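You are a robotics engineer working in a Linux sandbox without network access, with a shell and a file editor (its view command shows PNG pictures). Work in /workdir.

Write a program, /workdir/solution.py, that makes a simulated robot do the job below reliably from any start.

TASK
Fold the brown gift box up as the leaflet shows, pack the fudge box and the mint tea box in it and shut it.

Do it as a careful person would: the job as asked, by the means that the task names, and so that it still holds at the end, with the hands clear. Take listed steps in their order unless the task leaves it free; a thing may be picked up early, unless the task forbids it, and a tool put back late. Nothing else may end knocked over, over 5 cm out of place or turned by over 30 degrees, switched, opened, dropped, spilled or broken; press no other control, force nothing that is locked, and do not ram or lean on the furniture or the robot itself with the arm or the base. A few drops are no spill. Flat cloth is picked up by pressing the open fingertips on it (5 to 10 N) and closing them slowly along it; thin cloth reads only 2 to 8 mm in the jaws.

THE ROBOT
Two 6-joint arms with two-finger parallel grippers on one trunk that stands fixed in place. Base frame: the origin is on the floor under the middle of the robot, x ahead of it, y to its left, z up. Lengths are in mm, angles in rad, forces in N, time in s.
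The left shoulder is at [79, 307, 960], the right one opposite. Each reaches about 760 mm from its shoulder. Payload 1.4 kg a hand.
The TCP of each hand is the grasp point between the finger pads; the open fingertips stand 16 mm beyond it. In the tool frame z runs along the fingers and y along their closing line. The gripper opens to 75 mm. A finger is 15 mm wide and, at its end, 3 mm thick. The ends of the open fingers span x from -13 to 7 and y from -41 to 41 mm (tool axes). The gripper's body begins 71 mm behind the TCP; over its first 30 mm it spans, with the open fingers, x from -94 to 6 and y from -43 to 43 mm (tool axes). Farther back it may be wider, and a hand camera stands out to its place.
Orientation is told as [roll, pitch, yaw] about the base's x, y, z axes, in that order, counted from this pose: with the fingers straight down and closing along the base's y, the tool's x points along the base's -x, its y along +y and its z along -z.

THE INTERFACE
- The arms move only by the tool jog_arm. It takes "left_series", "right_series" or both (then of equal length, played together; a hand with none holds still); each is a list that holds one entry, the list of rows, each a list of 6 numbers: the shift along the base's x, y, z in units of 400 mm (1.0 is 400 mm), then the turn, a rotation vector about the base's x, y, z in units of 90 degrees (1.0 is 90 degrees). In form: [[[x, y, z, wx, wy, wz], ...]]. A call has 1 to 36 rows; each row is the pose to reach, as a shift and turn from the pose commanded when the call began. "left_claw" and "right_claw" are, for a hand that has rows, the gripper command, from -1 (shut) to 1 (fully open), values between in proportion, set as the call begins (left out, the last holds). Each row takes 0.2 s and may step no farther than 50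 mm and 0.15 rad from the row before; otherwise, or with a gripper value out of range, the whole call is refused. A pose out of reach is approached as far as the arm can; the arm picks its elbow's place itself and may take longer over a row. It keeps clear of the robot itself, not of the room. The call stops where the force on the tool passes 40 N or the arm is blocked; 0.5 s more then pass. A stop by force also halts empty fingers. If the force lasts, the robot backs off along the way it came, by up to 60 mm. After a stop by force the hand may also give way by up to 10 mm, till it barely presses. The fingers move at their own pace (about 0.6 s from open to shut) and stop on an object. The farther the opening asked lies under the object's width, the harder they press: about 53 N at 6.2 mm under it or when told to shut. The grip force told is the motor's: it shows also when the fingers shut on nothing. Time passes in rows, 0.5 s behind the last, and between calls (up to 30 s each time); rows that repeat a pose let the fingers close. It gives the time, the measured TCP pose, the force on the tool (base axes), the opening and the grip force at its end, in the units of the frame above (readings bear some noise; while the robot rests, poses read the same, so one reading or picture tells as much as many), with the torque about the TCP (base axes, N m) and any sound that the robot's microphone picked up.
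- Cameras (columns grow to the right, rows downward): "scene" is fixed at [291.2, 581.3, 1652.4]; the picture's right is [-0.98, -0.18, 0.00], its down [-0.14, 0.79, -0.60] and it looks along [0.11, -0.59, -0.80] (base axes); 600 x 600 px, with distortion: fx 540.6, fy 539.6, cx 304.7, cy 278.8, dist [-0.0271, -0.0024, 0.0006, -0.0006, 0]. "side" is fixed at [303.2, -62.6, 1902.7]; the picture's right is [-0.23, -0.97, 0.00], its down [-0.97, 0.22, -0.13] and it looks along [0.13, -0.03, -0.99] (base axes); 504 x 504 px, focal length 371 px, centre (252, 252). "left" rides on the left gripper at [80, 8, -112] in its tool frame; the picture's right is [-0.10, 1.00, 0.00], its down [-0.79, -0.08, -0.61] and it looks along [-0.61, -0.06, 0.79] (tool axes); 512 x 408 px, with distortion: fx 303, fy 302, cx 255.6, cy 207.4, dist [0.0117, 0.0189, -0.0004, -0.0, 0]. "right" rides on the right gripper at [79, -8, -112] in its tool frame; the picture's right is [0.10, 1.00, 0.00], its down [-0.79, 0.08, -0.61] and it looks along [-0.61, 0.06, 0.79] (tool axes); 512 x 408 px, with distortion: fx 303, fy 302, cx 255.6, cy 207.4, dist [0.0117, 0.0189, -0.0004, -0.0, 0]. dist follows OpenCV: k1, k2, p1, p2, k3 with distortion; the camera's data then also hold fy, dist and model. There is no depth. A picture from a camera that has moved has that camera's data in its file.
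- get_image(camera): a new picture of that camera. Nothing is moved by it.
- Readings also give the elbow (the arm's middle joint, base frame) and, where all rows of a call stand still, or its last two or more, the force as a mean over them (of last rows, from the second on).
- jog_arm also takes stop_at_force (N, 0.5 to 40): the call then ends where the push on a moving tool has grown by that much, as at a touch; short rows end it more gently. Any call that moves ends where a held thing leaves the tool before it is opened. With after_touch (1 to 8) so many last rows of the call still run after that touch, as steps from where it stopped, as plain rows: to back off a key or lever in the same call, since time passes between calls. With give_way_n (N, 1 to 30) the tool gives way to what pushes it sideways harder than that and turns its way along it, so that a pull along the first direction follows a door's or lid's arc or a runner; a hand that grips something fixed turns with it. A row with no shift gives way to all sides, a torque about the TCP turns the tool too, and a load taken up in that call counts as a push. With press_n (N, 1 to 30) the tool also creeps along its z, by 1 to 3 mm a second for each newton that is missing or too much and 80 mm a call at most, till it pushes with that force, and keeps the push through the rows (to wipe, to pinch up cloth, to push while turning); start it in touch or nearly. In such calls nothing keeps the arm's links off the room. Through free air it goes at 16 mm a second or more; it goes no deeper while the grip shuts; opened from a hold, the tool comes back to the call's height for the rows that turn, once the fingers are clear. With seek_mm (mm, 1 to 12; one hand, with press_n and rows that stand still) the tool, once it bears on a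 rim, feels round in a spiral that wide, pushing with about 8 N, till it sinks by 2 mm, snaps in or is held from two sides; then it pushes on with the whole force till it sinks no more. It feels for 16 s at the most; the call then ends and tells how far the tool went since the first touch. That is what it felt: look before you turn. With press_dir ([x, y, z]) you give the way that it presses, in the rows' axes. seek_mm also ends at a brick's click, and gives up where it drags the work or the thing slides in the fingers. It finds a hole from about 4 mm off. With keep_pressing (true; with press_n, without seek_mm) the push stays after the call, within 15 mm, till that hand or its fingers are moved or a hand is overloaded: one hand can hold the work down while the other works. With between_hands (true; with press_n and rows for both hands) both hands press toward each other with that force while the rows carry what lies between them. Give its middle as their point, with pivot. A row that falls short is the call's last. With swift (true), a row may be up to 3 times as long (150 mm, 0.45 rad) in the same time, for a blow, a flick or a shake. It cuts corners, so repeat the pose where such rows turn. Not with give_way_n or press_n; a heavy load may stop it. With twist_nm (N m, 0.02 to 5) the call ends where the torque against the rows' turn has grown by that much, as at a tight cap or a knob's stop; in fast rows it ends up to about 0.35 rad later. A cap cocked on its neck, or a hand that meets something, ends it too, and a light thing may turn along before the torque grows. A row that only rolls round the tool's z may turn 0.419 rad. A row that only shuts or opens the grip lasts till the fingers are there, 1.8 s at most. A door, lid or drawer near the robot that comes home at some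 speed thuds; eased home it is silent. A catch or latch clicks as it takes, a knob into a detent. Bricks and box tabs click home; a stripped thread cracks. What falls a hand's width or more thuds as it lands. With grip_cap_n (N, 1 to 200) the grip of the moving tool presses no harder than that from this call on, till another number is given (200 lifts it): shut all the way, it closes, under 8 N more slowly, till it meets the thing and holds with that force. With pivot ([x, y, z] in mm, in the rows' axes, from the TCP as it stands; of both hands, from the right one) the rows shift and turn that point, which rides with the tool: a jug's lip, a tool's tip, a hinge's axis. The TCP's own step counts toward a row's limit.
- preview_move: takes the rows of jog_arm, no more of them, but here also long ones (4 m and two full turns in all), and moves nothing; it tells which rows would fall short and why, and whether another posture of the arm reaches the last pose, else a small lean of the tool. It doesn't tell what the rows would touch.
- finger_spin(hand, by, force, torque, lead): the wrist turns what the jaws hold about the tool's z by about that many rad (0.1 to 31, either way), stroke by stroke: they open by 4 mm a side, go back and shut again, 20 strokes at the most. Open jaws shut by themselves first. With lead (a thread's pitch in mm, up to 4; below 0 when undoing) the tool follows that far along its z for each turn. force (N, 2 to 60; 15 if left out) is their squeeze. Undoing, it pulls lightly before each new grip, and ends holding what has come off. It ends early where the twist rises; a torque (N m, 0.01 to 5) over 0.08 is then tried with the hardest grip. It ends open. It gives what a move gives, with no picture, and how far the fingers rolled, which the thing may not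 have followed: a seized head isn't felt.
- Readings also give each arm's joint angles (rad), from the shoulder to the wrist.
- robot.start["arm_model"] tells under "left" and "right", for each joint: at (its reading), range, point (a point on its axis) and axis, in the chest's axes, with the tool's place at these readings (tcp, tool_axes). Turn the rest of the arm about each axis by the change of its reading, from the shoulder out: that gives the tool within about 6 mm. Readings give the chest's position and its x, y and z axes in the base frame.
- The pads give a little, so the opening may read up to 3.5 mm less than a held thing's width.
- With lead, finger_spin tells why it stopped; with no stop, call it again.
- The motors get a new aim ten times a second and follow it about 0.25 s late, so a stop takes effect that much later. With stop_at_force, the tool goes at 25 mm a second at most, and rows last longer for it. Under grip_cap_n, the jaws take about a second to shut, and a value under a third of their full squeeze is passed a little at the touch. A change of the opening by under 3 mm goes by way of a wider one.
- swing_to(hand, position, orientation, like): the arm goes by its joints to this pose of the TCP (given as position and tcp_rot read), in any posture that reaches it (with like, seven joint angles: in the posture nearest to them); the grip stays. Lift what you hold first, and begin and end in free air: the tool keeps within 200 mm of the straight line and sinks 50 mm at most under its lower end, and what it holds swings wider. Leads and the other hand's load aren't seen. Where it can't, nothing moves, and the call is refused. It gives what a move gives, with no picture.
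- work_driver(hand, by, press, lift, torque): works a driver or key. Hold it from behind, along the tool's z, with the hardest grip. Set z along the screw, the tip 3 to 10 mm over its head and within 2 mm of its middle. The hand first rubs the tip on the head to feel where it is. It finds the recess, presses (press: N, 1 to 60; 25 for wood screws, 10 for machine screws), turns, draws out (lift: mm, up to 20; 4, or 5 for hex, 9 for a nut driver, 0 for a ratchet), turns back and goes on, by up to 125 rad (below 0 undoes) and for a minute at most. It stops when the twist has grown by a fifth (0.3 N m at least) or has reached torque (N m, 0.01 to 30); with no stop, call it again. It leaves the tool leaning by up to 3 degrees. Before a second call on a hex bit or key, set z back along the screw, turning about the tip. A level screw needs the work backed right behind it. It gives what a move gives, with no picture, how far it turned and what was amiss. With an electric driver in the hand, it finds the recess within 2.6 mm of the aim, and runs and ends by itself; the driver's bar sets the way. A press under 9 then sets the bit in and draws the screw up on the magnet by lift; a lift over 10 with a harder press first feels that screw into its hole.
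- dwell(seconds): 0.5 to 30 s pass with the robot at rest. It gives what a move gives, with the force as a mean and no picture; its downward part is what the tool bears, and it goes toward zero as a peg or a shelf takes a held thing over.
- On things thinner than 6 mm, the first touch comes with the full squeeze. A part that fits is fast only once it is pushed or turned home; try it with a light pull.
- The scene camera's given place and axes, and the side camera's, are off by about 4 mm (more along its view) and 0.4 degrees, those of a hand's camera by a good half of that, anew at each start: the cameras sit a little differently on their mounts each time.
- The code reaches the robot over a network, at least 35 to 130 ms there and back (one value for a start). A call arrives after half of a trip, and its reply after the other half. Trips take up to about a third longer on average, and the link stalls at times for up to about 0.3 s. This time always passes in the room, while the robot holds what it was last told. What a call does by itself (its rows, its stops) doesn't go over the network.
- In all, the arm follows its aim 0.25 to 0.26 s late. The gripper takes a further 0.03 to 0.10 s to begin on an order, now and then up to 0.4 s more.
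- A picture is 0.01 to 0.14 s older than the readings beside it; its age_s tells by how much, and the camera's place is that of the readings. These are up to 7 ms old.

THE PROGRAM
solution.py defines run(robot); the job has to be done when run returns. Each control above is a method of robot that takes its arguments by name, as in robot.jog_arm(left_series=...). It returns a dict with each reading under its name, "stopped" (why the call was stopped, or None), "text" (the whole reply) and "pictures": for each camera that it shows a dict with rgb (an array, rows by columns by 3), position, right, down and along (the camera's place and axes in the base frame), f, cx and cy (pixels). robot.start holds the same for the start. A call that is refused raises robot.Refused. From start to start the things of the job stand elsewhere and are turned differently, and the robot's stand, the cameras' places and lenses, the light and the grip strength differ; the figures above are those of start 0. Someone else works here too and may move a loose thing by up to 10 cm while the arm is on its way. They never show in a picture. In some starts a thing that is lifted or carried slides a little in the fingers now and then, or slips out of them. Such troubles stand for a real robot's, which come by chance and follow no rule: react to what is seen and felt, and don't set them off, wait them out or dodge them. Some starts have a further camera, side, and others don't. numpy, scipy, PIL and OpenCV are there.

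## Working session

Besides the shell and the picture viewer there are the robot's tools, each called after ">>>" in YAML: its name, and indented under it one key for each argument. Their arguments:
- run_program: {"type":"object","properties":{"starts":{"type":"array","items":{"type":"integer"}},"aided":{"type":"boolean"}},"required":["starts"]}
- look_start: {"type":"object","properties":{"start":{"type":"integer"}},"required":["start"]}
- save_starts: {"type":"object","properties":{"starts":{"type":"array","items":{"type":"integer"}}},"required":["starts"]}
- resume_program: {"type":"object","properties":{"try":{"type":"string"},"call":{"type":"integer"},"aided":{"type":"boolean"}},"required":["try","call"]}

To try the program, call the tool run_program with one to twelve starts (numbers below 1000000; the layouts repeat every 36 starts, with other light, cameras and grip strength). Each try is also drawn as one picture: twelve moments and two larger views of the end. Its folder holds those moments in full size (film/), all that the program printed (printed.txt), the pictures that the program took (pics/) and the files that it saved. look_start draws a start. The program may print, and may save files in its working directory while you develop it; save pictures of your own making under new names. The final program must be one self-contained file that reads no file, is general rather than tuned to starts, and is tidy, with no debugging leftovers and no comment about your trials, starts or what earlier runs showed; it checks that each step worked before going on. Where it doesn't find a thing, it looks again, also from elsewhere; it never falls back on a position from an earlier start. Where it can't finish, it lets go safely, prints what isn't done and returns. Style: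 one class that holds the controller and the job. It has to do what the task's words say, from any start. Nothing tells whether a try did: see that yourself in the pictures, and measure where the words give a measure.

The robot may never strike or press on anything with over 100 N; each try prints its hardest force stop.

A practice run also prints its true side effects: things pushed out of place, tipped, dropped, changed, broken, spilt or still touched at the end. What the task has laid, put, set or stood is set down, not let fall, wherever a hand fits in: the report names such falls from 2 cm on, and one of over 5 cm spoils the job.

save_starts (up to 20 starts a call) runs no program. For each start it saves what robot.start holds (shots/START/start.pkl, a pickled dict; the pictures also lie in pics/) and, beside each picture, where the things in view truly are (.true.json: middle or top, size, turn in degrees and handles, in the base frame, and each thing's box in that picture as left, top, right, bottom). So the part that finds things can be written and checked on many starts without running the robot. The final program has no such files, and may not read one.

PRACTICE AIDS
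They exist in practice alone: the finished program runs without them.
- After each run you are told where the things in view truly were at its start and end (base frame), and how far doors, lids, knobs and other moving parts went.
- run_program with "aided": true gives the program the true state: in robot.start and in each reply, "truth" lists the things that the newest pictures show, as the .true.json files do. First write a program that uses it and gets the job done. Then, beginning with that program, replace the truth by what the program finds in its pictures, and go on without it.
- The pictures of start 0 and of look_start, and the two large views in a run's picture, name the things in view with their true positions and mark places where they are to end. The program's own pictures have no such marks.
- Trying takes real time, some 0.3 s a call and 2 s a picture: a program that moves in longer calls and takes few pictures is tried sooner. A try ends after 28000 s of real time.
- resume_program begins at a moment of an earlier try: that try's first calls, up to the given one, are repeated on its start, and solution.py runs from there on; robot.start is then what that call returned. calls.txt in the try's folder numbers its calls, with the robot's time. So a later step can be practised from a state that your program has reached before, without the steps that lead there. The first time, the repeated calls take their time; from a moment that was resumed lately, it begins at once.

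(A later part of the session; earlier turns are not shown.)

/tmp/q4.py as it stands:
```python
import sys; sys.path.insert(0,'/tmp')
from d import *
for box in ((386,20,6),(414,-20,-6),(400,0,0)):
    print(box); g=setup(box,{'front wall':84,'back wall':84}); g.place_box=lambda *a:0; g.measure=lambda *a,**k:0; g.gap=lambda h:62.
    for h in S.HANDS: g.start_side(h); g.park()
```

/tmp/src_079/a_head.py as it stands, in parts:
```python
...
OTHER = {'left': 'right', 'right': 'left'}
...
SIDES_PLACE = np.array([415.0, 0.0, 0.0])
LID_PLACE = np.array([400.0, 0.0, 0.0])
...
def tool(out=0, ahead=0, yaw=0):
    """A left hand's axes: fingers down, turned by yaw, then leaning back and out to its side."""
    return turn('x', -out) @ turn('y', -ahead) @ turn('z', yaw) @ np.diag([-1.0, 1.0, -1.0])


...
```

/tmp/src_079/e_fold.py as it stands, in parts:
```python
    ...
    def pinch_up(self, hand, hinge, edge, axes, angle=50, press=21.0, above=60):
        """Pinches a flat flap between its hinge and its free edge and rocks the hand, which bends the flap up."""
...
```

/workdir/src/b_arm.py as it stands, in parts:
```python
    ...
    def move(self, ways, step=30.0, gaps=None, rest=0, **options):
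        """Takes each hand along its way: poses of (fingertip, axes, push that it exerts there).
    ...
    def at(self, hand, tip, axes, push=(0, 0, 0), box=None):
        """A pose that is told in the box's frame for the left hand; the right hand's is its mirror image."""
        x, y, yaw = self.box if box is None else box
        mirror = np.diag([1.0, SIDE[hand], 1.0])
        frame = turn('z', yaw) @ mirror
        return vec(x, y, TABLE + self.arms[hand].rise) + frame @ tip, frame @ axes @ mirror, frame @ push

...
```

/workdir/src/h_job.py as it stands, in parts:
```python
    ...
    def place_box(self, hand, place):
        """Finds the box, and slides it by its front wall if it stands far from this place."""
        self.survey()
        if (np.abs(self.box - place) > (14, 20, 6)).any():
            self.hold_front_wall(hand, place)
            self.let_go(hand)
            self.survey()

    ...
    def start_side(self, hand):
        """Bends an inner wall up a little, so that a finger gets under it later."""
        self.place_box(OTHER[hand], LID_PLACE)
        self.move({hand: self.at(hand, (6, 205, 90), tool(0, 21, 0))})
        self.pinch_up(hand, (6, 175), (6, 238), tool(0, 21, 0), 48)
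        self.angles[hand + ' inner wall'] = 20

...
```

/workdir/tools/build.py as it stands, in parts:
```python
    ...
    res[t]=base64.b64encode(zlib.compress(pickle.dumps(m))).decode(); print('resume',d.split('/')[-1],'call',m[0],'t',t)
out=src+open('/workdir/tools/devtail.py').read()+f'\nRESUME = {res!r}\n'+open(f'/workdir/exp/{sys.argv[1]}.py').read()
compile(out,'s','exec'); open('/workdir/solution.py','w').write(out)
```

```bash
cd /workdir && python3 - <<'E'
import sys; sys.path.insert(0,'/workdir/tools'); from sub import *
sub('h_job.py','''        self.place_box(OTHER[hand], LID_PLACE)
        self.move({hand: self.at(hand, (6, 205, 90), tool(0, 21, 0))})
        self.pinch_up(hand, (6, 175), (6, 238), tool(0, 21, 0), 48)''','''        self.place_box(OTHER[hand], SIDES_PLACE + (3, 0, 0))
        self.move({hand: self.at(hand, (0, 205, 90), tool(0, 25, 0))})
        self.pinch_up(hand, (0, 175), (0, 238), tool(0, 25, 0), 48)''')
E
sed -i 's/((386,20,6),(414,-20,-6),(400,0,0))/((404,20,6),(432,-20,-6),(418,0,0))/' /tmp/q4.py; python3 /tmp/q4.py | cut -c1-140; python3 tools/build.py all; cp -r src /tmp/src_081
```

```text
(404, 20, 6)
call 1 hover<setup : joint 7 r4
call 7 pinch_up<start_side : l.f-/Louwa
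call 14 pinch_up<start_side : r.f+/Rouwa
(432, -20, -6)
call 1 hover<setup : joint 7 r4
call 7 pinch_up<start_side : l.f-/Louwa
call 14 pinch_up<start_side : r.f+/Rouwa
(418, 0, 0)
call 1 hover<setup : joint 7 r4
call 7 pinch_up<start_side : l.f-/Louwa
call 14 pinch_up<start_side : r.f+/Rouwa
```

>>> run_program:
  starts: [2,7,10,13,16,20,24,27]
  aided: true

```text
start 2: the program ran to its end; ended at 1244 s after 786 calls; force stops 0; side effects: welcome box right roll is still touched; picture: runs/081_start2/film.png
truly, at the start (base frame, mm): brown gift box middle [289.0, 25.0, 741.0], turned -86.0 degrees; fudge box middle [356.0, 313.0, 750.0], turned 157.0 degrees; brown gift box inside top [293.0, 25.0, 743.0], turned -86.0 degrees; mint tea box middle [397.0, -330.0, 750.0], turned -53.0 degrees; brown gift box right outer wall middle [299.0, -111.0, 741.0], turned to 0.0 degrees (shut 90.0, open 0.0); brown gift box right wall top middle [302.0, -147.0, 741.0], turned to 0.0 degrees (shut 90.0, open 0.0); brown gift box right back ear middle [393.0, -96.0, 741.0], turned to 0.0 degrees (shut 90.0, open 0.0); brown gift box right inner wall middle [304.0, -182.0, 741.0], turned to 0.0 degrees (shut 90.0, open 0.0); brown gift box right front ear middle [204.0, -111.0, 741.0], turned to -0.0 degrees (shut 90.0, open 0.0); brown gift box left outer wall middle [279.0, 160.0, 741.0], turned to 0.0 degrees (shut 90.0, open 0.0); brown gift box left back ear middle [374.0, 160.0, 741.0], turned to 0.0 degrees (shut 90.0, open 0.0); brown gift box left wall top middle [276.0, 196.0, 741.0], turned to 0.0 degrees (shut 90.0, open 0.0); brown gift box back wall middle [385.0, 32.0, 741.0], turned to -0.0 degrees (shut 90.0, open 0.0); brown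 gift box left inner wall middle [273.0, 231.0, 741.0], turned to 0.0 degrees (shut 90.0, open 0.0); brown gift box front wall middle [193.0, 17.0, 741.0], turned to 0.0 degrees (shut 90.0, open 0.0); brown gift box right lid wing middle [490.0, -77.0, 741.0], turned to 0.0 degrees (shut 90.0, open 0.0)
truly, at the end (base frame, mm): brown gift box middle [422.0, 11.0, 741.0], turned -99.0 degrees; fudge box middle [431.0, 55.0, 753.0], turned 171.0 degrees; brown gift box inside top [426.0, 10.0, 743.0], turned -99.0 degrees; mint tea box middle [427.0, -29.0, 753.0], turned -9.0 degrees; brown gift box right wall top middle [407.0, -87.0, 807.0], turned to 76.8 degrees (shut 90.0, open 0.0); brown gift box right inner wall middle [407.0, -84.0, 776.0], turned to 102.4 degrees (shut 90.0, open 0.0); brown gift box right outer wall middle [406.0, -91.0, 774.0], turned to 90.1 degrees (shut 90.0, open 0.0); brown gift box right lid wing middle [439.0, -85.0, 867.0], turned to 88.9 degrees (shut 90.0, open 0.0); brown gift box front wall middle [359.0, 21.0, 774.0], turned to 89.4 degrees (shut 90.0, open 0.0); brown gift box lid middle [477.0, 2.0, 869.0], turned to 4.9 degrees (shut 90.0, open 0.0); brown gift box back wall middle [485.0, 1.0, 774.0], turned to 91.2 degrees (shut 90.0, open 0.0); brown gift box left lid wing middle [468.0, 97.0, 867.0], turned to 89.6 degrees (shut 90.0, open 0.0); brown gift box tuck flap middle [443.0, 8.0, 936.0], turned to 71.9 degrees (shut 90.0, open 0.0); brown gift box left wall top middle [438.0, 110.0, 807.0], turned to 88.4 degrees (shut 90.0, open 0.0); brown gift box left inner wall middle [437.0, 106.0, 775.0], turned to 91.0 degrees (shut 90.0, open 0.0); brown gift box left outer wall middle [438.0, 113.0, 774.0], turned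 to 89.6 degrees (shut 90.0, open 0.0)
truly, parts that move: brown gift box right outer wall turns from 90 (shut) to 0 (open) degrees: 0 at the start, -0.1 to 90.9 on the way, 90.1 at the end; brown gift box right wall top turns from 90 (shut) to 0 (open) degrees: 0 at the start, -1.1 to 81.2 on the way, 76.8 at the end; brown gift box right back ear turns from 90 (shut) to 0 (open) degrees: 0 at the start, -8.3 to 146.5 on the way, 89.6 at the end; brown gift box right inner wall turns from 90 (shut) to 0 (open) degrees: 0 at the start, 0 to 136.1 on the way, 102.4 at the end; brown gift box right front ear turns from 90 (shut) to 0 (open) degrees: -0 at the start, -24.4 to 163 on the way, 89.6 at the end; brown gift box left outer wall turns from 90 (shut) to 0 (open) degrees: 0 at the start, -0.1 to 90.5 on the way, 89.6 at the end; brown gift box left back ear turns from 90 (shut) to 0 (open) degrees: 0 at the start, -16.8 to 146.2 on the way, 89.6 at the end; brown gift box left wall top turns from 90 (shut) to 0 (open) degrees: 0 at the start, -1.2 to 91.6 on the way, 88.4 at the end
[16 #515 lower_lid<shut_lid: the tuck flap slipped from the fingers] [16 #598 lower_lid<shut_lid: the tuck flap slipped from the fingers] [16 #643 lower_lid<shut_lid: the tuck flap slipped from the fingers] [16 #700 lower_lid<shut_lid: the tuck flap slipped from the fingers] [16 #786 lower_lid<shut_lid: the tuck flap slipped from the fingers] DIED SystemError('enough')

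start 7: the program ran to its end; ended at 872 s after 533 calls; force stops 0; side effects: none; picture: runs/081_start7/film.png
truly, at the start (base frame, mm): brown gift box middle [376.0, 72.0, 741.0], turned -70.0 degrees; fudge box middle [448.0, 362.0, 750.0], turned 154.0 degrees; brown gift box inside top [380.0, 73.0, 743.0], turned -70.0 degrees; mint tea box middle [463.0, -243.0, 750.0], turned 102.0 degrees; brown gift box left wall top middle [317.0, 233.0, 741.0], turned to 0.0 degrees (shut 90.0, open 0.0); brown gift box right front ear middle [331.0, -82.0, 741.0], turned to -0.0 degrees (shut 90.0, open 0.0); brown gift box left inner wall middle [305.0, 266.0, 741.0], turned to 0.0 degrees (shut 90.0, open 0.0); brown gift box left outer wall middle [329.0, 199.0, 741.0], turned to 0.0 degrees (shut 90.0, open 0.0); brown gift box left back ear middle [421.0, 225.0, 741.0], turned to 0.0 degrees (shut 90.0, open 0.0); brown gift box right outer wall middle [423.0, -56.0, 741.0], turned to 0.0 degrees (shut 90.0, open 0.0); brown gift box right wall top middle [435.0, -90.0, 741.0], turned to 0.0 degrees (shut 90.0, open 0.0); brown gift box left front ear middle [243.0, 160.0, 741.0], turned to -0.0 degrees (shut 90.0, open 0.0); brown gift box right inner wall middle [447.0, -123.0, 741.0], turned to 0.0 degrees (shut 90.0, open 0.0); brown gift box front wall middle [286.0, 39.0, 741.0], turned to 0.0 degrees (shut 90.0, open 0.0); brown gift box left lid wing middle [517.0, 247.0, 741.0], turned to 0.0 degrees (shut 90.0, open 0.0); brown gift box back wall middle [467.0, 105.0, 741.0], turned to -0.0 degrees (shut 90.0, open 0.0)
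truly, at the end (base frame, mm): brown gift box middle [399.0, 0.0, 741.0], turned -96.0 degrees; brown gift box right wall top middle [388.0, -100.0, 807.0], turned to 78.2 degrees (shut 90.0, open 0.0); brown gift box left wall top middle [411.0, 99.0, 807.0], turned to 80.1 degrees (shut 90.0, open 0.0); brown gift box right outer wall middle [388.0, -103.0, 774.0], turned to 89.7 degrees (shut 90.0, open 0.0); brown gift box left outer wall middle [411.0, 102.0, 774.0], turned to 89.7 degrees (shut 90.0, open 0.0); brown gift box right inner wall middle [389.0, -96.0, 776.0], turned to 101.0 degrees (shut 90.0, open 0.0); brown gift box left inner wall middle [410.0, 95.0, 776.0], turned to 99.1 degrees (shut 90.0, open 0.0); brown gift box right lid wing middle [389.0, -92.0, 780.0], turned to 89.1 degrees (shut 90.0, open 0.0); brown gift box lid middle [400.0, 0.0, 804.0], turned to 90.9 degrees (shut 90.0, open 0.0); brown gift box front wall middle [335.0, 7.0, 774.0], turned to 87.9 degrees (shut 90.0, open 0.0); brown gift box tuck flap middle [338.0, 6.0, 773.0], turned to 88.6 degrees (shut 90.0, open 0.0); box leaflet middle [746.0, -290.0, 873.0], turned -99.0 degrees; brown gift box back wall middle [462.0, -8.0, 774.0], turned to 91.2 degrees (shut 90.0, open 0.0)
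truly, parts that move: brown gift box left wall top turns from 90 (shut) to 0 (open) degrees: 0 at the start, -1.2 to 81.5 on the way, 80.1 at the end; brown gift box right front ear turns from 90 (shut) to 0 (open) degrees: -0 at the start, -25.7 to 163.4 on the way, 89.6 at the end; brown gift box left inner wall turns from 90 (shut) to 0 (open) degrees: 0 at the start, 0 to 137 on the way, 99.1 at the end; brown gift box left outer wall turns from 90 (shut) to 0 (open) degrees: 0 at the start, -0.1 to 90.5 on the way, 89.7 at the end; brown gift box left back ear turns from 90 (shut) to 0 (open) degrees: 0 at the start, -15.7 to 142.8 on the way, 89.6 at the end; brown gift box right outer wall turns from 90 (shut) to 0 (open) degrees: 0 at the start, -0.1 to 90.8 on the way, 89.7 at the end; brown gift box right wall top turns from 90 (shut) to 0 (open) degrees: 0 at the start, -0.1 to 80.6 on the way, 78.2 at the end; brown gift box left front ear turns from 90 (shut) to 0 (open) degrees: -0 at the start, -25.7 to 161.4 on the way, 89.6 at the end
DONE

start 10: the program ran to its end; ended at 959 s after 639 calls; force stops 0; side effects: none; picture: runs/081_start10/film.png
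truly, at the start (base frame, mm): brown gift box middle [263.0, 18.0, 741.0], turned -106.0 degrees; fudge box middle [330.0, 394.0, 750.0], turned 41.0 degrees; brown gift box inside top [267.0, 17.0, 743.0], turned -106.0 degrees; mint tea box middle [400.0, -264.0, 750.0], turned -23.0 degrees; brown gift box right back ear middle [318.0, -132.0, 741.0], turned to 0.0 degrees (shut 90.0, open 0.0); brown gift box right outer wall middle [225.0, -112.0, 741.0], turned to 0.0 degrees (shut 90.0, open 0.0); brown gift box left outer wall middle [301.0, 149.0, 741.0], turned to 0.0 degrees (shut 90.0, open 0.0); brown gift box right wall top middle [215.0, -147.0, 741.0], turned to 0.0 degrees (shut 90.0, open 0.0); brown gift box right lid wing middle [415.0, -148.0, 741.0], turned to 0.0 degrees (shut 90.0, open 0.0); brown gift box left wall top middle [312.0, 183.0, 741.0], turned to 0.0 degrees (shut 90.0, open 0.0); brown gift box back wall middle [356.0, -9.0, 741.0], turned to -0.0 degrees (shut 90.0, open 0.0); brown gift box right inner wall middle [205.0, -180.0, 741.0], turned to 0.0 degrees (shut 90.0, open 0.0); brown gift box left inner wall middle [322.0, 217.0, 741.0], turned to 0.0 degrees (shut 90.0, open 0.0); brown gift box left front ear middle [208.0, 169.0, 741.0], turned to -0.0 degrees (shut 90.0, open 0.0); brown gift box left back ear middle [391.0, 115.0, 741.0], turned to 0.0 degrees (shut 90.0, open 0.0); brown gift box lid middle [447.0, -36.0, 741.0], turned to -0.0 degrees (shut 90.0, open 0.0)
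truly, at the end (base frame, mm): brown gift box middle [404.0, -10.0, 741.0], turned -90.0 degrees; brown gift box right wall top middle [404.0, -110.0, 807.0], turned to 78.3 degrees (shut 90.0, open 0.0); brown gift box left wall top middle [405.0, 90.0, 807.0], turned to 81.6 degrees (shut 90.0, open 0.0); brown gift box right outer wall middle [404.0, -114.0, 774.0], turned to 89.7 degrees (shut 90.0, open 0.0); brown gift box right inner wall middle [404.0, -107.0, 776.0], turned to 100.9 degrees (shut 90.0, open 0.0); brown gift box right lid wing middle [404.0, -103.0, 780.0], turned to 89.1 degrees (shut 90.0, open 0.0); brown gift box left outer wall middle [405.0, 93.0, 774.0], turned to 89.6 degrees (shut 90.0, open 0.0); brown gift box left inner wall middle [405.0, 86.0, 775.0], turned to 97.7 degrees (shut 90.0, open 0.0); box leaflet middle [672.0, -313.0, 873.0], turned -86.0 degrees; brown gift box lid middle [405.0, -10.0, 804.0], turned to 90.9 degrees (shut 90.0, open 0.0); brown gift box front wall middle [340.0, -10.0, 774.0], turned to 88.6 degrees (shut 90.0, open 0.0); brown gift box tuck flap middle [343.0, -10.0, 773.0], turned to 88.7 degrees (shut 90.0, open 0.0); brown gift box back wall middle [468.0, -11.0, 774.0], turned to 91.2 degrees (shut 90.0, open 0.0)
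truly, parts that move: brown gift box right back ear turns from 90 (shut) to 0 (open) degrees: 0 at the start, -19.9 to 152.5 on the way, 89.6 at the end; brown gift box right outer wall turns from 90 (shut) to 0 (open) degrees: 0 at the start, -0.1 to 90.6 on the way, 89.7 at the end; brown gift box left outer wall turns from 90 (shut) to 0 (open) degrees: 0 at the start, -0.1 to 90.5 on the way, 89.6 at the end; brown gift box right wall top turns from 90 (shut) to 0 (open) degrees: 0 at the start, -1.3 to 80.7 on the way, 78.3 at the end; brown gift box right lid wing turns from 90 (shut) to 0 (open) degrees: 0 at the start, -0.1 to 154.8 on the way, 89.1 at the end; brown gift box left wall top turns from 90 (shut) to 0 (open) degrees: 0 at the start, -1.2 to 83.4 on the way, 81.6 at the end; brown gift box back wall turns from 90 (shut) to 0 (open) degrees: -0 at the start, -0.1 to 144.7 on the way, 91.2 at the end; brown gift box right inner wall turns from 90 (shut) to 0 (open) degrees: 0 at the start, 0 to 128.1 on the way, 100.9 at the end
[2 #132 fold_front_wall<stand_front_wall: the arms stopped: out of reach] [11 #414 park<lock_side: the arms stopped: stopped in row 5 (left hand): the held thing left the tool; the commande] [16 #567 bend_flap<shut_lid: the tuck flap does not bend] DONE

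start 13: the program ran to its end; ended at 842 s after 524 calls; force stops 1, the hardest at 40 N; side effects: none; picture: runs/081_start13/film.png
truly, at the start (base frame, mm): brown gift box middle [350.0, 22.0, 741.0], turned -85.0 degrees; fudge box middle [472.0, 282.0, 750.0], turned -110.0 degrees; brown gift box inside top [354.0, 22.0, 743.0], turned -85.0 degrees; mint tea box middle [417.0, -381.0, 750.0], turned 118.0 degrees; brown gift box right front ear middle [267.0, -115.0, 741.0], turned to -0.0 degrees (shut 90.0, open 0.0); brown gift box right wall top middle [365.0, -149.0, 741.0], turned to 0.0 degrees (shut 90.0, open 0.0); brown gift box right inner wall middle [369.0, -184.0, 741.0], turned to 0.0 degrees (shut 90.0, open 0.0); brown gift box right outer wall middle [362.0, -113.0, 741.0], turned to 0.0 degrees (shut 90.0, open 0.0); brown gift box front wall middle [254.0, 13.0, 741.0], turned to 0.0 degrees (shut 90.0, open 0.0); brown gift box right back ear middle [456.0, -97.0, 741.0], turned to 0.0 degrees (shut 90.0, open 0.0); brown gift box back wall middle [446.0, 31.0, 741.0], turned to -0.0 degrees (shut 90.0, open 0.0); brown gift box left inner wall middle [331.0, 228.0, 741.0], turned to 0.0 degrees (shut 90.0, open 0.0); brown gift box right lid wing middle [552.0, -76.0, 741.0], turned to 0.0 degrees (shut 90.0, open 0.0); brown gift box left wall top middle [334.0, 193.0, 741.0], turned to 0.0 degrees (shut 90.0, open 0.0); brown gift box left front ear middle [243.0, 141.0, 741.0], turned to -0.0 degrees (shut 90.0, open 0.0); brown gift box lid middle [540.0, 40.0, 741.0], turned to -0.0 degrees (shut 90.0, open 0.0)
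truly, at the end (base frame, mm): brown gift box middle [401.0, 4.0, 741.0], turned -92.0 degrees; brown gift box right wall top middle [398.0, -96.0, 807.0], turned to 79.1 degrees (shut 90.0, open 0.0); brown gift box left wall top middle [404.0, 105.0, 807.0], turned to 80.4 degrees (shut 90.0, open 0.0); brown gift box right outer wall middle [398.0, -99.0, 774.0], turned to 89.7 degrees (shut 90.0, open 0.0); brown gift box left outer wall middle [404.0, 108.0, 774.0], turned to 89.6 degrees (shut 90.0, open 0.0); brown gift box right front ear middle [361.0, -94.0, 774.0], turned to 89.6 degrees (shut 90.0, open 0.0); brown gift box right inner wall middle [398.0, -92.0, 776.0], turned to 100.1 degrees (shut 90.0, open 0.0); brown gift box left inner wall middle [404.0, 101.0, 776.0], turned to 98.9 degrees (shut 90.0, open 0.0); brown gift box left lid wing middle [404.0, 97.0, 780.0], turned to 89.1 degrees (shut 90.0, open 0.0); brown gift box lid middle [401.0, 4.0, 804.0], turned to 90.9 degrees (shut 90.0, open 0.0); box leaflet middle [744.0, -356.0, 873.0], turned -87.0 degrees; brown gift box front wall middle [335.0, 7.0, 774.0], turned to 86.9 degrees (shut 90.0, open 0.0); brown gift box tuck flap middle [340.0, 6.0, 773.0], turned to 88.6 degrees (shut 90.0, open 0.0); brown gift box back wall middle [464.0, 2.0, 774.0], turned to 91.2 degrees (shut 90.0, open 0.0)
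truly, parts that move: brown gift box right front ear turns from 90 (shut) to 0 (open) degrees: -0 at the start, -19.8 to 159.9 on the way, 89.6 at the end; brown gift box right wall top turns from 90 (shut) to 0 (open) degrees: 0 at the start, -1.2 to 81.3 on the way, 79.1 at the end; brown gift box right inner wall turns from 90 (shut) to 0 (open) degrees: 0 at the start, 0 to 134.4 on the way, 100.1 at the end; brown gift box right outer wall turns from 90 (shut) to 0 (open) degrees: 0 at the start, -0.2 to 90.8 on the way, 89.7 at the end; brown gift box front wall turns from 90 (shut) to 0 (open) degrees: 0 at the start, 0 to 143.6 on the way, 86.9 at the end; brown gift box right back ear turns from 90 (shut) to 0 (open) degrees: 0 at the start, -8.4 to 149.8 on the way, 89.6 at the end; brown gift box back wall turns from 90 (shut) to 0 (open) degrees: -0 at the start, -0.1 to 145.2 on the way, 91.2 at the end; brown gift box left inner wall turns from 90 (shut) to 0 (open) degrees: 0 at the start, 0 to 137.2 on the way, 98.9 at the end
DONE

start 16: the program ran to its end; ended at 1218 s after 798 calls; force stops 0; side effects: welcome box right side is still touched; welcome box right roll is still touched; picture: runs/081_start16/film.png
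truly, at the start (base frame, mm): brown gift box middle [409.0, 46.0, 741.0], turned -66.0 degrees; fudge box middle [410.0, 310.0, 750.0], turned 143.0 degrees; brown gift box inside top [413.0, 48.0, 743.0], turned -66.0 degrees; mint tea box middle [272.0, -233.0, 750.0], turned -98.0 degrees; brown gift box left inner wall middle [323.0, 235.0, 741.0], turned to 0.0 degrees (shut 90.0, open 0.0); brown gift box left wall top middle [338.0, 202.0, 741.0], turned to 0.0 degrees (shut 90.0, open 0.0); brown gift box left outer wall middle [353.0, 170.0, 741.0], turned to 0.0 degrees (shut 90.0, open 0.0); brown gift box right front ear middle [375.0, -111.0, 741.0], turned to -0.0 degrees (shut 90.0, open 0.0); brown gift box front wall middle [321.0, 6.0, 741.0], turned to 0.0 degrees (shut 90.0, open 0.0); brown gift box left front ear middle [269.0, 124.0, 741.0], turned to -0.0 degrees (shut 90.0, open 0.0); brown gift box left back ear middle [442.0, 202.0, 741.0], turned to 0.0 degrees (shut 90.0, open 0.0); brown gift box right outer wall middle [465.0, -78.0, 741.0], turned to 0.0 degrees (shut 90.0, open 0.0); brown gift box right wall top middle [480.0, -111.0, 741.0], turned to 0.0 degrees (shut 90.0, open 0.0); brown gift box right inner wall middle [495.0, -143.0, 741.0], turned to 0.0 degrees (shut 90.0, open 0.0); brown gift box left lid wing middle [536.0, 231.0, 741.0], turned to 0.0 degrees (shut 90.0, open 0.0); brown gift box back wall middle [497.0, 86.0, 741.0], turned to -0.0 degrees (shut 90.0, open 0.0)
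truly, at the end (base frame, mm): brown gift box middle [425.0, 17.0, 741.0], turned -102.0 degrees; fudge box middle [429.0, 61.0, 753.0], turned 170.0 degrees; mint tea box middle [425.0, -25.0, 753.0], turned 168.0 degrees; brown gift box right wall top middle [405.0, -80.0, 807.0], turned to 76.0 degrees (shut 90.0, open 0.0); brown gift box right front ear middle [371.0, -73.0, 773.0], turned to 90.5 degrees (shut 90.0, open 0.0); brown gift box right outer wall middle [405.0, -84.0, 774.0], turned to 90.4 degrees (shut 90.0, open 0.0); brown gift box right inner wall middle [406.0, -77.0, 776.0], turned to 103.2 degrees (shut 90.0, open 0.0); brown gift box right lid wing middle [437.0, -80.0, 867.0], turned to 88.0 degrees (shut 90.0, open 0.0); brown gift box front wall middle [363.0, 30.0, 774.0], turned to 89.8 degrees (shut 90.0, open 0.0); brown gift box lid middle [480.0, 6.0, 869.0], turned to 5.7 degrees (shut 90.0, open 0.0); brown gift box back wall middle [487.0, 4.0, 774.0], turned to 91.2 degrees (shut 90.0, open 0.0); brown gift box left lid wing middle [475.0, 102.0, 867.0], turned to 87.9 degrees (shut 90.0, open 0.0); brown gift box tuck flap middle [444.0, 13.0, 936.0], turned to 72.3 degrees (shut 90.0, open 0.0); brown gift box left wall top middle [446.0, 115.0, 807.0], turned to 79.1 degrees (shut 90.0, open 0.0); brown gift box left inner wall middle [445.0, 112.0, 776.0], turned to 100.2 degrees (shut 90.0, open 0.0); brown gift box left outer wall middle [446.0, 119.0, 774.0], turned to 89.7 degrees (shut 90.0, open 0.0)
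truly, parts that move: brown gift box left inner wall turns from 90 (shut) to 0 (open) degrees: 0 at the start, -0.1 to 132.1 on the way, 100.2 at the end; brown gift box left wall top turns from 90 (shut) to 0 (open) degrees: 0 at the start, -1 to 82.6 on the way, 79.1 at the end; brown gift box left outer wall turns from 90 (shut) to 0 (open) degrees: 0 at the start, -0.1 to 90.5 on the way, 89.7 at the end; brown gift box right front ear turns from 90 (shut) to 0 (open) degrees: -0 at the start, -24.6 to 158.3 on the way, 90.5 at the end; brown gift box front wall turns from 90 (shut) to 0 (open) degrees: 0 at the start, 0 to 145.3 on the way, 89.8 at the end; brown gift box left front ear turns from 90 (shut) to 0 (open) degrees: -0 at the start, -24.6 to 161 on the way, 89.6 at the end; brown gift box left back ear turns from 90 (shut) to 0 (open) degrees: 0 at the start, -16.4 to 150.8 on the way, 89.6 at the end; brown gift box right outer wall turns from 90 (shut) to 0 (open) degrees: 0 at the start, -0.1 to 90.7 on the way, 90.4 at the end
[16 #493 lower_lid<shut_lid: the tuck flap slipped from the fingers] [16 #576 lower_lid<shut_lid: the tuck flap slipped from the fingers] [16 #628 lower_lid<shut_lid: the tuck flap slipped from the fingers] [16 #715 lower_lid<shut_lid: the tuck flap slipped from the fingers] [16 #798 lower_lid<shut_lid: the tuck flap slipped from the fingers] DIED SystemError('enough')

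start 20: the program ran to its end; ended at 723 s after 454 calls; force stops 0; side effects: none; picture: runs/081_start20/film.png
truly, at the start (base frame, mm): brown gift box middle [262.0, -31.0, 741.0], turned -73.0 degrees; fudge box middle [450.0, 238.0, 750.0], turned 145.0 degrees; brown gift box inside top [266.0, -30.0, 743.0], turned -73.0 degrees; mint tea box middle [267.0, -459.0, 750.0], turned 113.0 degrees; brown gift box left back ear middle [315.0, 120.0, 741.0], turned to 0.0 degrees (shut 90.0, open 0.0); brown gift box right inner wall middle [324.0, -229.0, 741.0], turned to 0.0 degrees (shut 90.0, open 0.0); brown gift box right wall top middle [313.0, -195.0, 741.0], turned to 0.0 degrees (shut 90.0, open 0.0); brown gift box left outer wall middle [222.0, 99.0, 741.0], turned to 0.0 degrees (shut 90.0, open 0.0); brown gift box left lid wing middle [412.0, 137.0, 741.0], turned to 0.0 degrees (shut 90.0, open 0.0); brown gift box back wall middle [355.0, -2.0, 741.0], turned to -0.0 degrees (shut 90.0, open 0.0); brown gift box left wall top middle [211.0, 133.0, 741.0], turned to 0.0 degrees (shut 90.0, open 0.0); brown gift box right outer wall middle [303.0, -161.0, 741.0], turned to 0.0 degrees (shut 90.0, open 0.0); brown gift box right back ear middle [392.0, -125.0, 741.0], turned to 0.0 degrees (shut 90.0, open 0.0); brown gift box left inner wall middle [201.0, 167.0, 741.0], turned to 0.0 degrees (shut 90.0, open 0.0); brown gift box lid middle [445.0, 26.0, 741.0], turned to -0.0 degrees (shut 90.0, open 0.0); brown gift box right front ear middle [210.0, -182.0, 741.0], turned to -0.0 degrees (shut 90.0, open 0.0)
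truly, at the end (base frame, mm): brown gift box middle [422.0, 6.0, 741.0], turned -94.0 degrees; fudge box middle [433.0, 46.0, 753.0], turned 176.0 degrees; brown gift box inside top [426.0, 6.0, 743.0], turned -94.0 degrees; mint tea box middle [267.0, -459.0, 750.0], turned 113.0 degrees; brown gift box left lid wing middle [499.0, 117.0, 870.0], turned to 0.9 degrees (shut 90.0, open 0.0); brown gift box left wall top middle [430.0, 106.0, 807.0], turned to 81.1 degrees (shut 90.0, open 0.0); brown gift box left outer wall middle [430.0, 110.0, 774.0], turned to 89.6 degrees (shut 90.0, open 0.0); brown gift box left inner wall middle [430.0, 102.0, 776.0], turned to 98.2 degrees (shut 90.0, open 0.0); box leaflet middle [614.0, -389.0, 873.0], turned -103.0 degrees; brown gift box tuck flap middle [493.0, 1.0, 960.0], turned to 0.0 degrees (shut 90.0, open 0.0); brown gift box right outer wall middle [415.0, -97.0, 774.0], turned to 89.6 degrees (shut 90.0, open 0.0); brown gift box right wall top middle [415.0, -94.0, 807.0], turned to 80.5 degrees (shut 90.0, open 0.0); brown gift box lid middle [490.0, 1.0, 869.0], turned to -0.0 degrees (shut 90.0, open 0.0); brown gift box right inner wall middle [415.0, -90.0, 776.0], turned to 98.8 degrees (shut 90.0, open 0.0); brown gift box front wall middle [359.0, 11.0, 774.0], turned to 90.4 degrees (shut 90.0, open 0.0); brown gift box right back ear middle [451.0, -96.0, 774.0], turned to 89.6 degrees (shut 90.0, open 0.0)
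truly, parts that move: brown gift box left back ear turns from 90 (shut) to 0 (open) degrees: 0 at the start, -16.4 to 154.2 on the way, 89.6 at the end; brown gift box right inner wall turns from 90 (shut) to 0 (open) degrees: 0 at the start, 0 to 129.5 on the way, 98.8 at the end; brown gift box right wall top turns from 90 (shut) to 0 (open) degrees: 0 at the start, -0.4 to 82 on the way, 80.5 at the end; brown gift box left outer wall turns from 90 (shut) to 0 (open) degrees: 0 at the start, -0.1 to 90.5 on the way, 89.6 at the end; brown gift box left lid wing turns from 90 (shut) to 0 (open) degrees: 0 at the start, -5.7 to 3.1 on the way, 0.9 at the end; brown gift box back wall turns from 90 (shut) to 0 (open) degrees: -0 at the start, -0.1 to 144.8 on the way, 88.1 at the end; brown gift box left wall top turns from 90 (shut) to 0 (open) degrees: 0 at the start, -1.2 to 82.1 on the way, 81.1 at the end; brown gift box right outer wall turns from 90 (shut) to 0 (open) degrees: 0 at the start, -0.2 to 90.9 on the way, 89.6 at the end
[1 #52 store<make_room<lay_blank: the arms stopped: stopped in row 9 (left hand): the held thing left the tool; the commande] [13 #409 pick<pack<pack_item: the mint tea box is no longer where it was] [13 #424 pick<pack<pack_item: the mint tea box is no longer where it was] [13 #439 pick<pack<pack_item: the mint tea box is no longer where it was] [13 #454 pick<pack<pack_item: the mint tea box is no longer where it was] DIED SystemError('enough')

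start 24: the program ran to its end; ended at 1222 s after 820 calls; force stops 0; side effects: welcome box right side is still touched; welcome box right roll is still touched; picture: runs/081_start24/film.png
truly, at the start (base frame, mm): brown gift box middle [344.0, 164.0, 741.0], turned -85.0 degrees; fudge box middle [515.0, 403.0, 750.0], turned -86.0 degrees; brown gift box inside top [348.0, 165.0, 743.0], turned -85.0 degrees; mint tea box middle [340.0, -227.0, 750.0], turned 142.0 degrees; brown gift box right front ear middle [261.0, 27.0, 741.0], turned to -0.0 degrees (shut 90.0, open 0.0); brown gift box right wall top middle [360.0, -7.0, 741.0], turned to 0.0 degrees (shut 90.0, open 0.0); brown gift box right outer wall middle [357.0, 29.0, 741.0], turned to 0.0 degrees (shut 90.0, open 0.0); brown gift box right inner wall middle [363.0, -42.0, 741.0], turned to 0.0 degrees (shut 90.0, open 0.0); brown gift box front wall middle [248.0, 155.0, 741.0], turned to 0.0 degrees (shut 90.0, open 0.0); brown gift box right back ear middle [451.0, 45.0, 741.0], turned to 0.0 degrees (shut 90.0, open 0.0); brown gift box back wall middle [440.0, 173.0, 741.0], turned to -0.0 degrees (shut 90.0, open 0.0); brown gift box left inner wall middle [325.0, 371.0, 741.0], turned to 0.0 degrees (shut 90.0, open 0.0); brown gift box left wall top middle [328.0, 335.0, 741.0], turned to 0.0 degrees (shut 90.0, open 0.0); brown gift box right lid wing middle [547.0, 66.0, 741.0], turned to 0.0 degrees (shut 90.0, open 0.0); brown gift box left front ear middle [237.0, 284.0, 741.0], turned to -0.0 degrees (shut 90.0, open 0.0); brown gift box left outer wall middle [331.0, 300.0, 741.0], turned to 0.0 degrees (shut 90.0, open 0.0)
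truly, at the end (base frame, mm): brown gift box middle [416.0, 12.0, 741.0], turned -101.0 degrees; fudge box middle [423.0, 54.0, 753.0], turned -9.0 degrees; brown gift box inside top [420.0, 12.0, 743.0], turned -101.0 degrees; mint tea box middle [418.0, -30.0, 753.0], turned 171.0 degrees; brown gift box right wall top middle [398.0, -85.0, 807.0], turned to 78.3 degrees (shut 90.0, open 0.0); brown gift box right outer wall middle [397.0, -89.0, 774.0], turned to 90.4 degrees (shut 90.0, open 0.0); brown gift box right inner wall middle [398.0, -82.0, 776.0], turned to 101.0 degrees (shut 90.0, open 0.0); brown gift box right lid wing middle [426.0, -85.0, 865.0], turned to 86.5 degrees (shut 90.0, open 0.0); brown gift box front wall middle [353.0, 24.0, 774.0], turned to 89.3 degrees (shut 90.0, open 0.0); brown gift box lid middle [467.0, 3.0, 868.0], turned to 8.7 degrees (shut 90.0, open 0.0); brown gift box back wall middle [478.0, 1.0, 774.0], turned to 91.2 degrees (shut 90.0, open 0.0); brown gift box left lid wing middle [460.0, 98.0, 865.0], turned to 87.9 degrees (shut 90.0, open 0.0); brown gift box tuck flap middle [430.0, 10.0, 940.0], turned to 58.8 degrees (shut 90.0, open 0.0); brown gift box left wall top middle [434.0, 111.0, 807.0], turned to 77.9 degrees (shut 90.0, open 0.0); brown gift box left inner wall middle [433.0, 107.0, 776.0], turned to 101.4 degrees (shut 90.0, open 0.0); brown gift box left outer wall middle [435.0, 114.0, 774.0], turned to 89.7 degrees (shut 90.0, open 0.0)
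truly, parts that move: brown gift box right front ear turns from 90 (shut) to 0 (open) degrees: -0 at the start, -24.5 to 159.9 on the way, 89.6 at the end; brown gift box right wall top turns from 90 (shut) to 0 (open) degrees: 0 at the start, -0.1 to 82.9 on the way, 78.3 at the end; brown gift box right outer wall turns from 90 (shut) to 0 (open) degrees: 0 at the start, -0.2 to 90.8 on the way, 90.4 at the end; brown gift box right inner wall turns from 90 (shut) to 0 (open) degrees: 0 at the start, 0 to 132.4 on the way, 101 at the end; brown gift box front wall turns from 90 (shut) to 0 (open) degrees: 0 at the start, 0 to 145.3 on the way, 89.3 at the end; brown gift box right back ear turns from 90 (shut) to 0 (open) degrees: 0 at the start, -20 to 147.5 on the way, 89.6 at the end; brown gift box back wall turns from 90 (shut) to 0 (open) degrees: -0 at the start, -0.1 to 144.8 on the way, 91.2 at the end; brown gift box left inner wall turns from 90 (shut) to 0 (open) degrees: 0 at the start, 0 to 129.9 on the way, 101.4 at the end
[16 #515 bend_flap<shut_lid: the tuck flap does not bend] [16 #563 lower_lid<shut_lid: the tuck flap slipped from the fingers] [16 #647 lower_lid<shut_lid: the tuck flap slipped from the fingers] [16 #730 lower_lid<shut_lid: the tuck flap slipped from the fingers] [16 #820 lower_lid<shut_lid: the tuck flap slipped from the fingers] DIED SystemError('enough')

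start 27: the program ran to its end; ended at 895 s after 553 calls; force stops 0; side effects: none; picture: runs/081_start27/film.png
truly, at the start (base frame, mm): brown gift box middle [375.0, -49.0, 741.0], turned -113.0 degrees; fudge box middle [286.0, 289.0, 750.0], turned -111.0 degrees; brown gift box inside top [378.0, -51.0, 743.0], turned -113.0 degrees; mint tea box middle [395.0, -459.0, 750.0], turned -77.0 degrees; brown gift box right wall top middle [308.0, -207.0, 741.0], turned to 0.0 degrees (shut 90.0, open 0.0); brown gift box right inner wall middle [294.0, -240.0, 741.0], turned to 0.0 degrees (shut 90.0, open 0.0); brown gift box right outer wall middle [322.0, -174.0, 741.0], turned to 0.0 degrees (shut 90.0, open 0.0); brown gift box front wall middle [286.0, -12.0, 741.0], turned to 0.0 degrees (shut 90.0, open 0.0); brown gift box right back ear middle [412.0, -204.0, 741.0], turned to 0.0 degrees (shut 90.0, open 0.0); brown gift box left front ear middle [337.0, 107.0, 741.0], turned to -0.0 degrees (shut 90.0, open 0.0); brown gift box right front ear middle [237.0, -131.0, 741.0], turned to -0.0 degrees (shut 90.0, open 0.0); brown gift box left outer wall middle [427.0, 76.0, 741.0], turned to 0.0 degrees (shut 90.0, open 0.0); brown gift box right lid wing middle [507.0, -231.0, 741.0], turned to 0.0 degrees (shut 90.0, open 0.0); brown gift box left wall top middle [441.0, 109.0, 741.0], turned to 0.0 degrees (shut 90.0, open 0.0); brown gift box back wall middle [464.0, -86.0, 741.0], turned to -0.0 degrees (shut 90.0, open 0.0); brown gift box left inner wall middle [455.0, 142.0, 741.0], turned to 0.0 degrees (shut 90.0, open 0.0)
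truly, at the end (base frame, mm): brown gift box middle [400.0, -4.0, 741.0], turned -94.0 degrees; brown gift box left wall top middle [407.0, 96.0, 807.0], turned to 78.9 degrees (shut 90.0, open 0.0); brown gift box right wall top middle [393.0, -104.0, 807.0], turned to 78.6 degrees (shut 90.0, open 0.0); brown gift box left front ear middle [370.0, 99.0, 774.0], turned to 89.6 degrees (shut 90.0, open 0.0); brown gift box left outer wall middle [407.0, 99.0, 774.0], turned to 89.7 degrees (shut 90.0, open 0.0); brown gift box right outer wall middle [393.0, -107.0, 774.0], turned to 89.7 degrees (shut 90.0, open 0.0); brown gift box left inner wall middle [407.0, 92.0, 776.0], turned to 100.4 degrees (shut 90.0, open 0.0); brown gift box right inner wall middle [394.0, -100.0, 776.0], turned to 100.6 degrees (shut 90.0, open 0.0); brown gift box right front ear middle [356.0, -101.0, 774.0], turned to 89.6 degrees (shut 90.0, open 0.0); brown gift box right lid wing middle [394.0, -96.0, 780.0], turned to 90.1 degrees (shut 90.0, open 0.0); box leaflet middle [658.0, -461.0, 873.0], turned -82.0 degrees; brown gift box lid middle [400.0, -4.0, 804.0], turned to 90.9 degrees (shut 90.0, open 0.0); brown gift box front wall middle [334.0, 1.0, 774.0], turned to 86.6 degrees (shut 90.0, open 0.0); brown gift box tuck flap middle [339.0, 0.0, 773.0], turned to 88.6 degrees (shut 90.0, open 0.0); brown gift box back wall middle [463.0, -8.0, 774.0], turned to 91.2 degrees (shut 90.0, open 0.0)
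truly, parts that move: brown gift box right wall top turns from 90 (shut) to 0 (open) degrees: 0 at the start, -0.5 to 80.5 on the way, 78.6 at the end; brown gift box right inner wall turns from 90 (shut) to 0 (open) degrees: 0 at the start, 0 to 136.3 on the way, 100.6 at the end; brown gift box right outer wall turns from 90 (shut) to 0 (open) degrees: 0 at the start, -0.2 to 90.8 on the way, 89.7 at the end; brown gift box front wall turns from 90 (shut) to 0 (open) degrees: 0 at the start, 0 to 144.7 on the way, 86.6 at the end; brown gift box right back ear turns from 90 (shut) to 0 (open) degrees: 0 at the start, -8.7 to 149.2 on the way, 89.6 at the end; brown gift box left front ear turns from 90 (shut) to 0 (open) degrees: -0 at the start, -22.8 to 157.7 on the way, 89.6 at the end; brown gift box right front ear turns from 90 (shut) to 0 (open) degrees: -0 at the start, -22.8 to 160 on the way, 89.6 at the end; brown gift box left outer wall turns from 90 (shut) to 0 (open) degrees: 0 at the start, -0.2 to 90.5 on the way, 89.7 at the end
[1 #51 check_grip<pick<store: the fudge box is not in the hand] DONE
```

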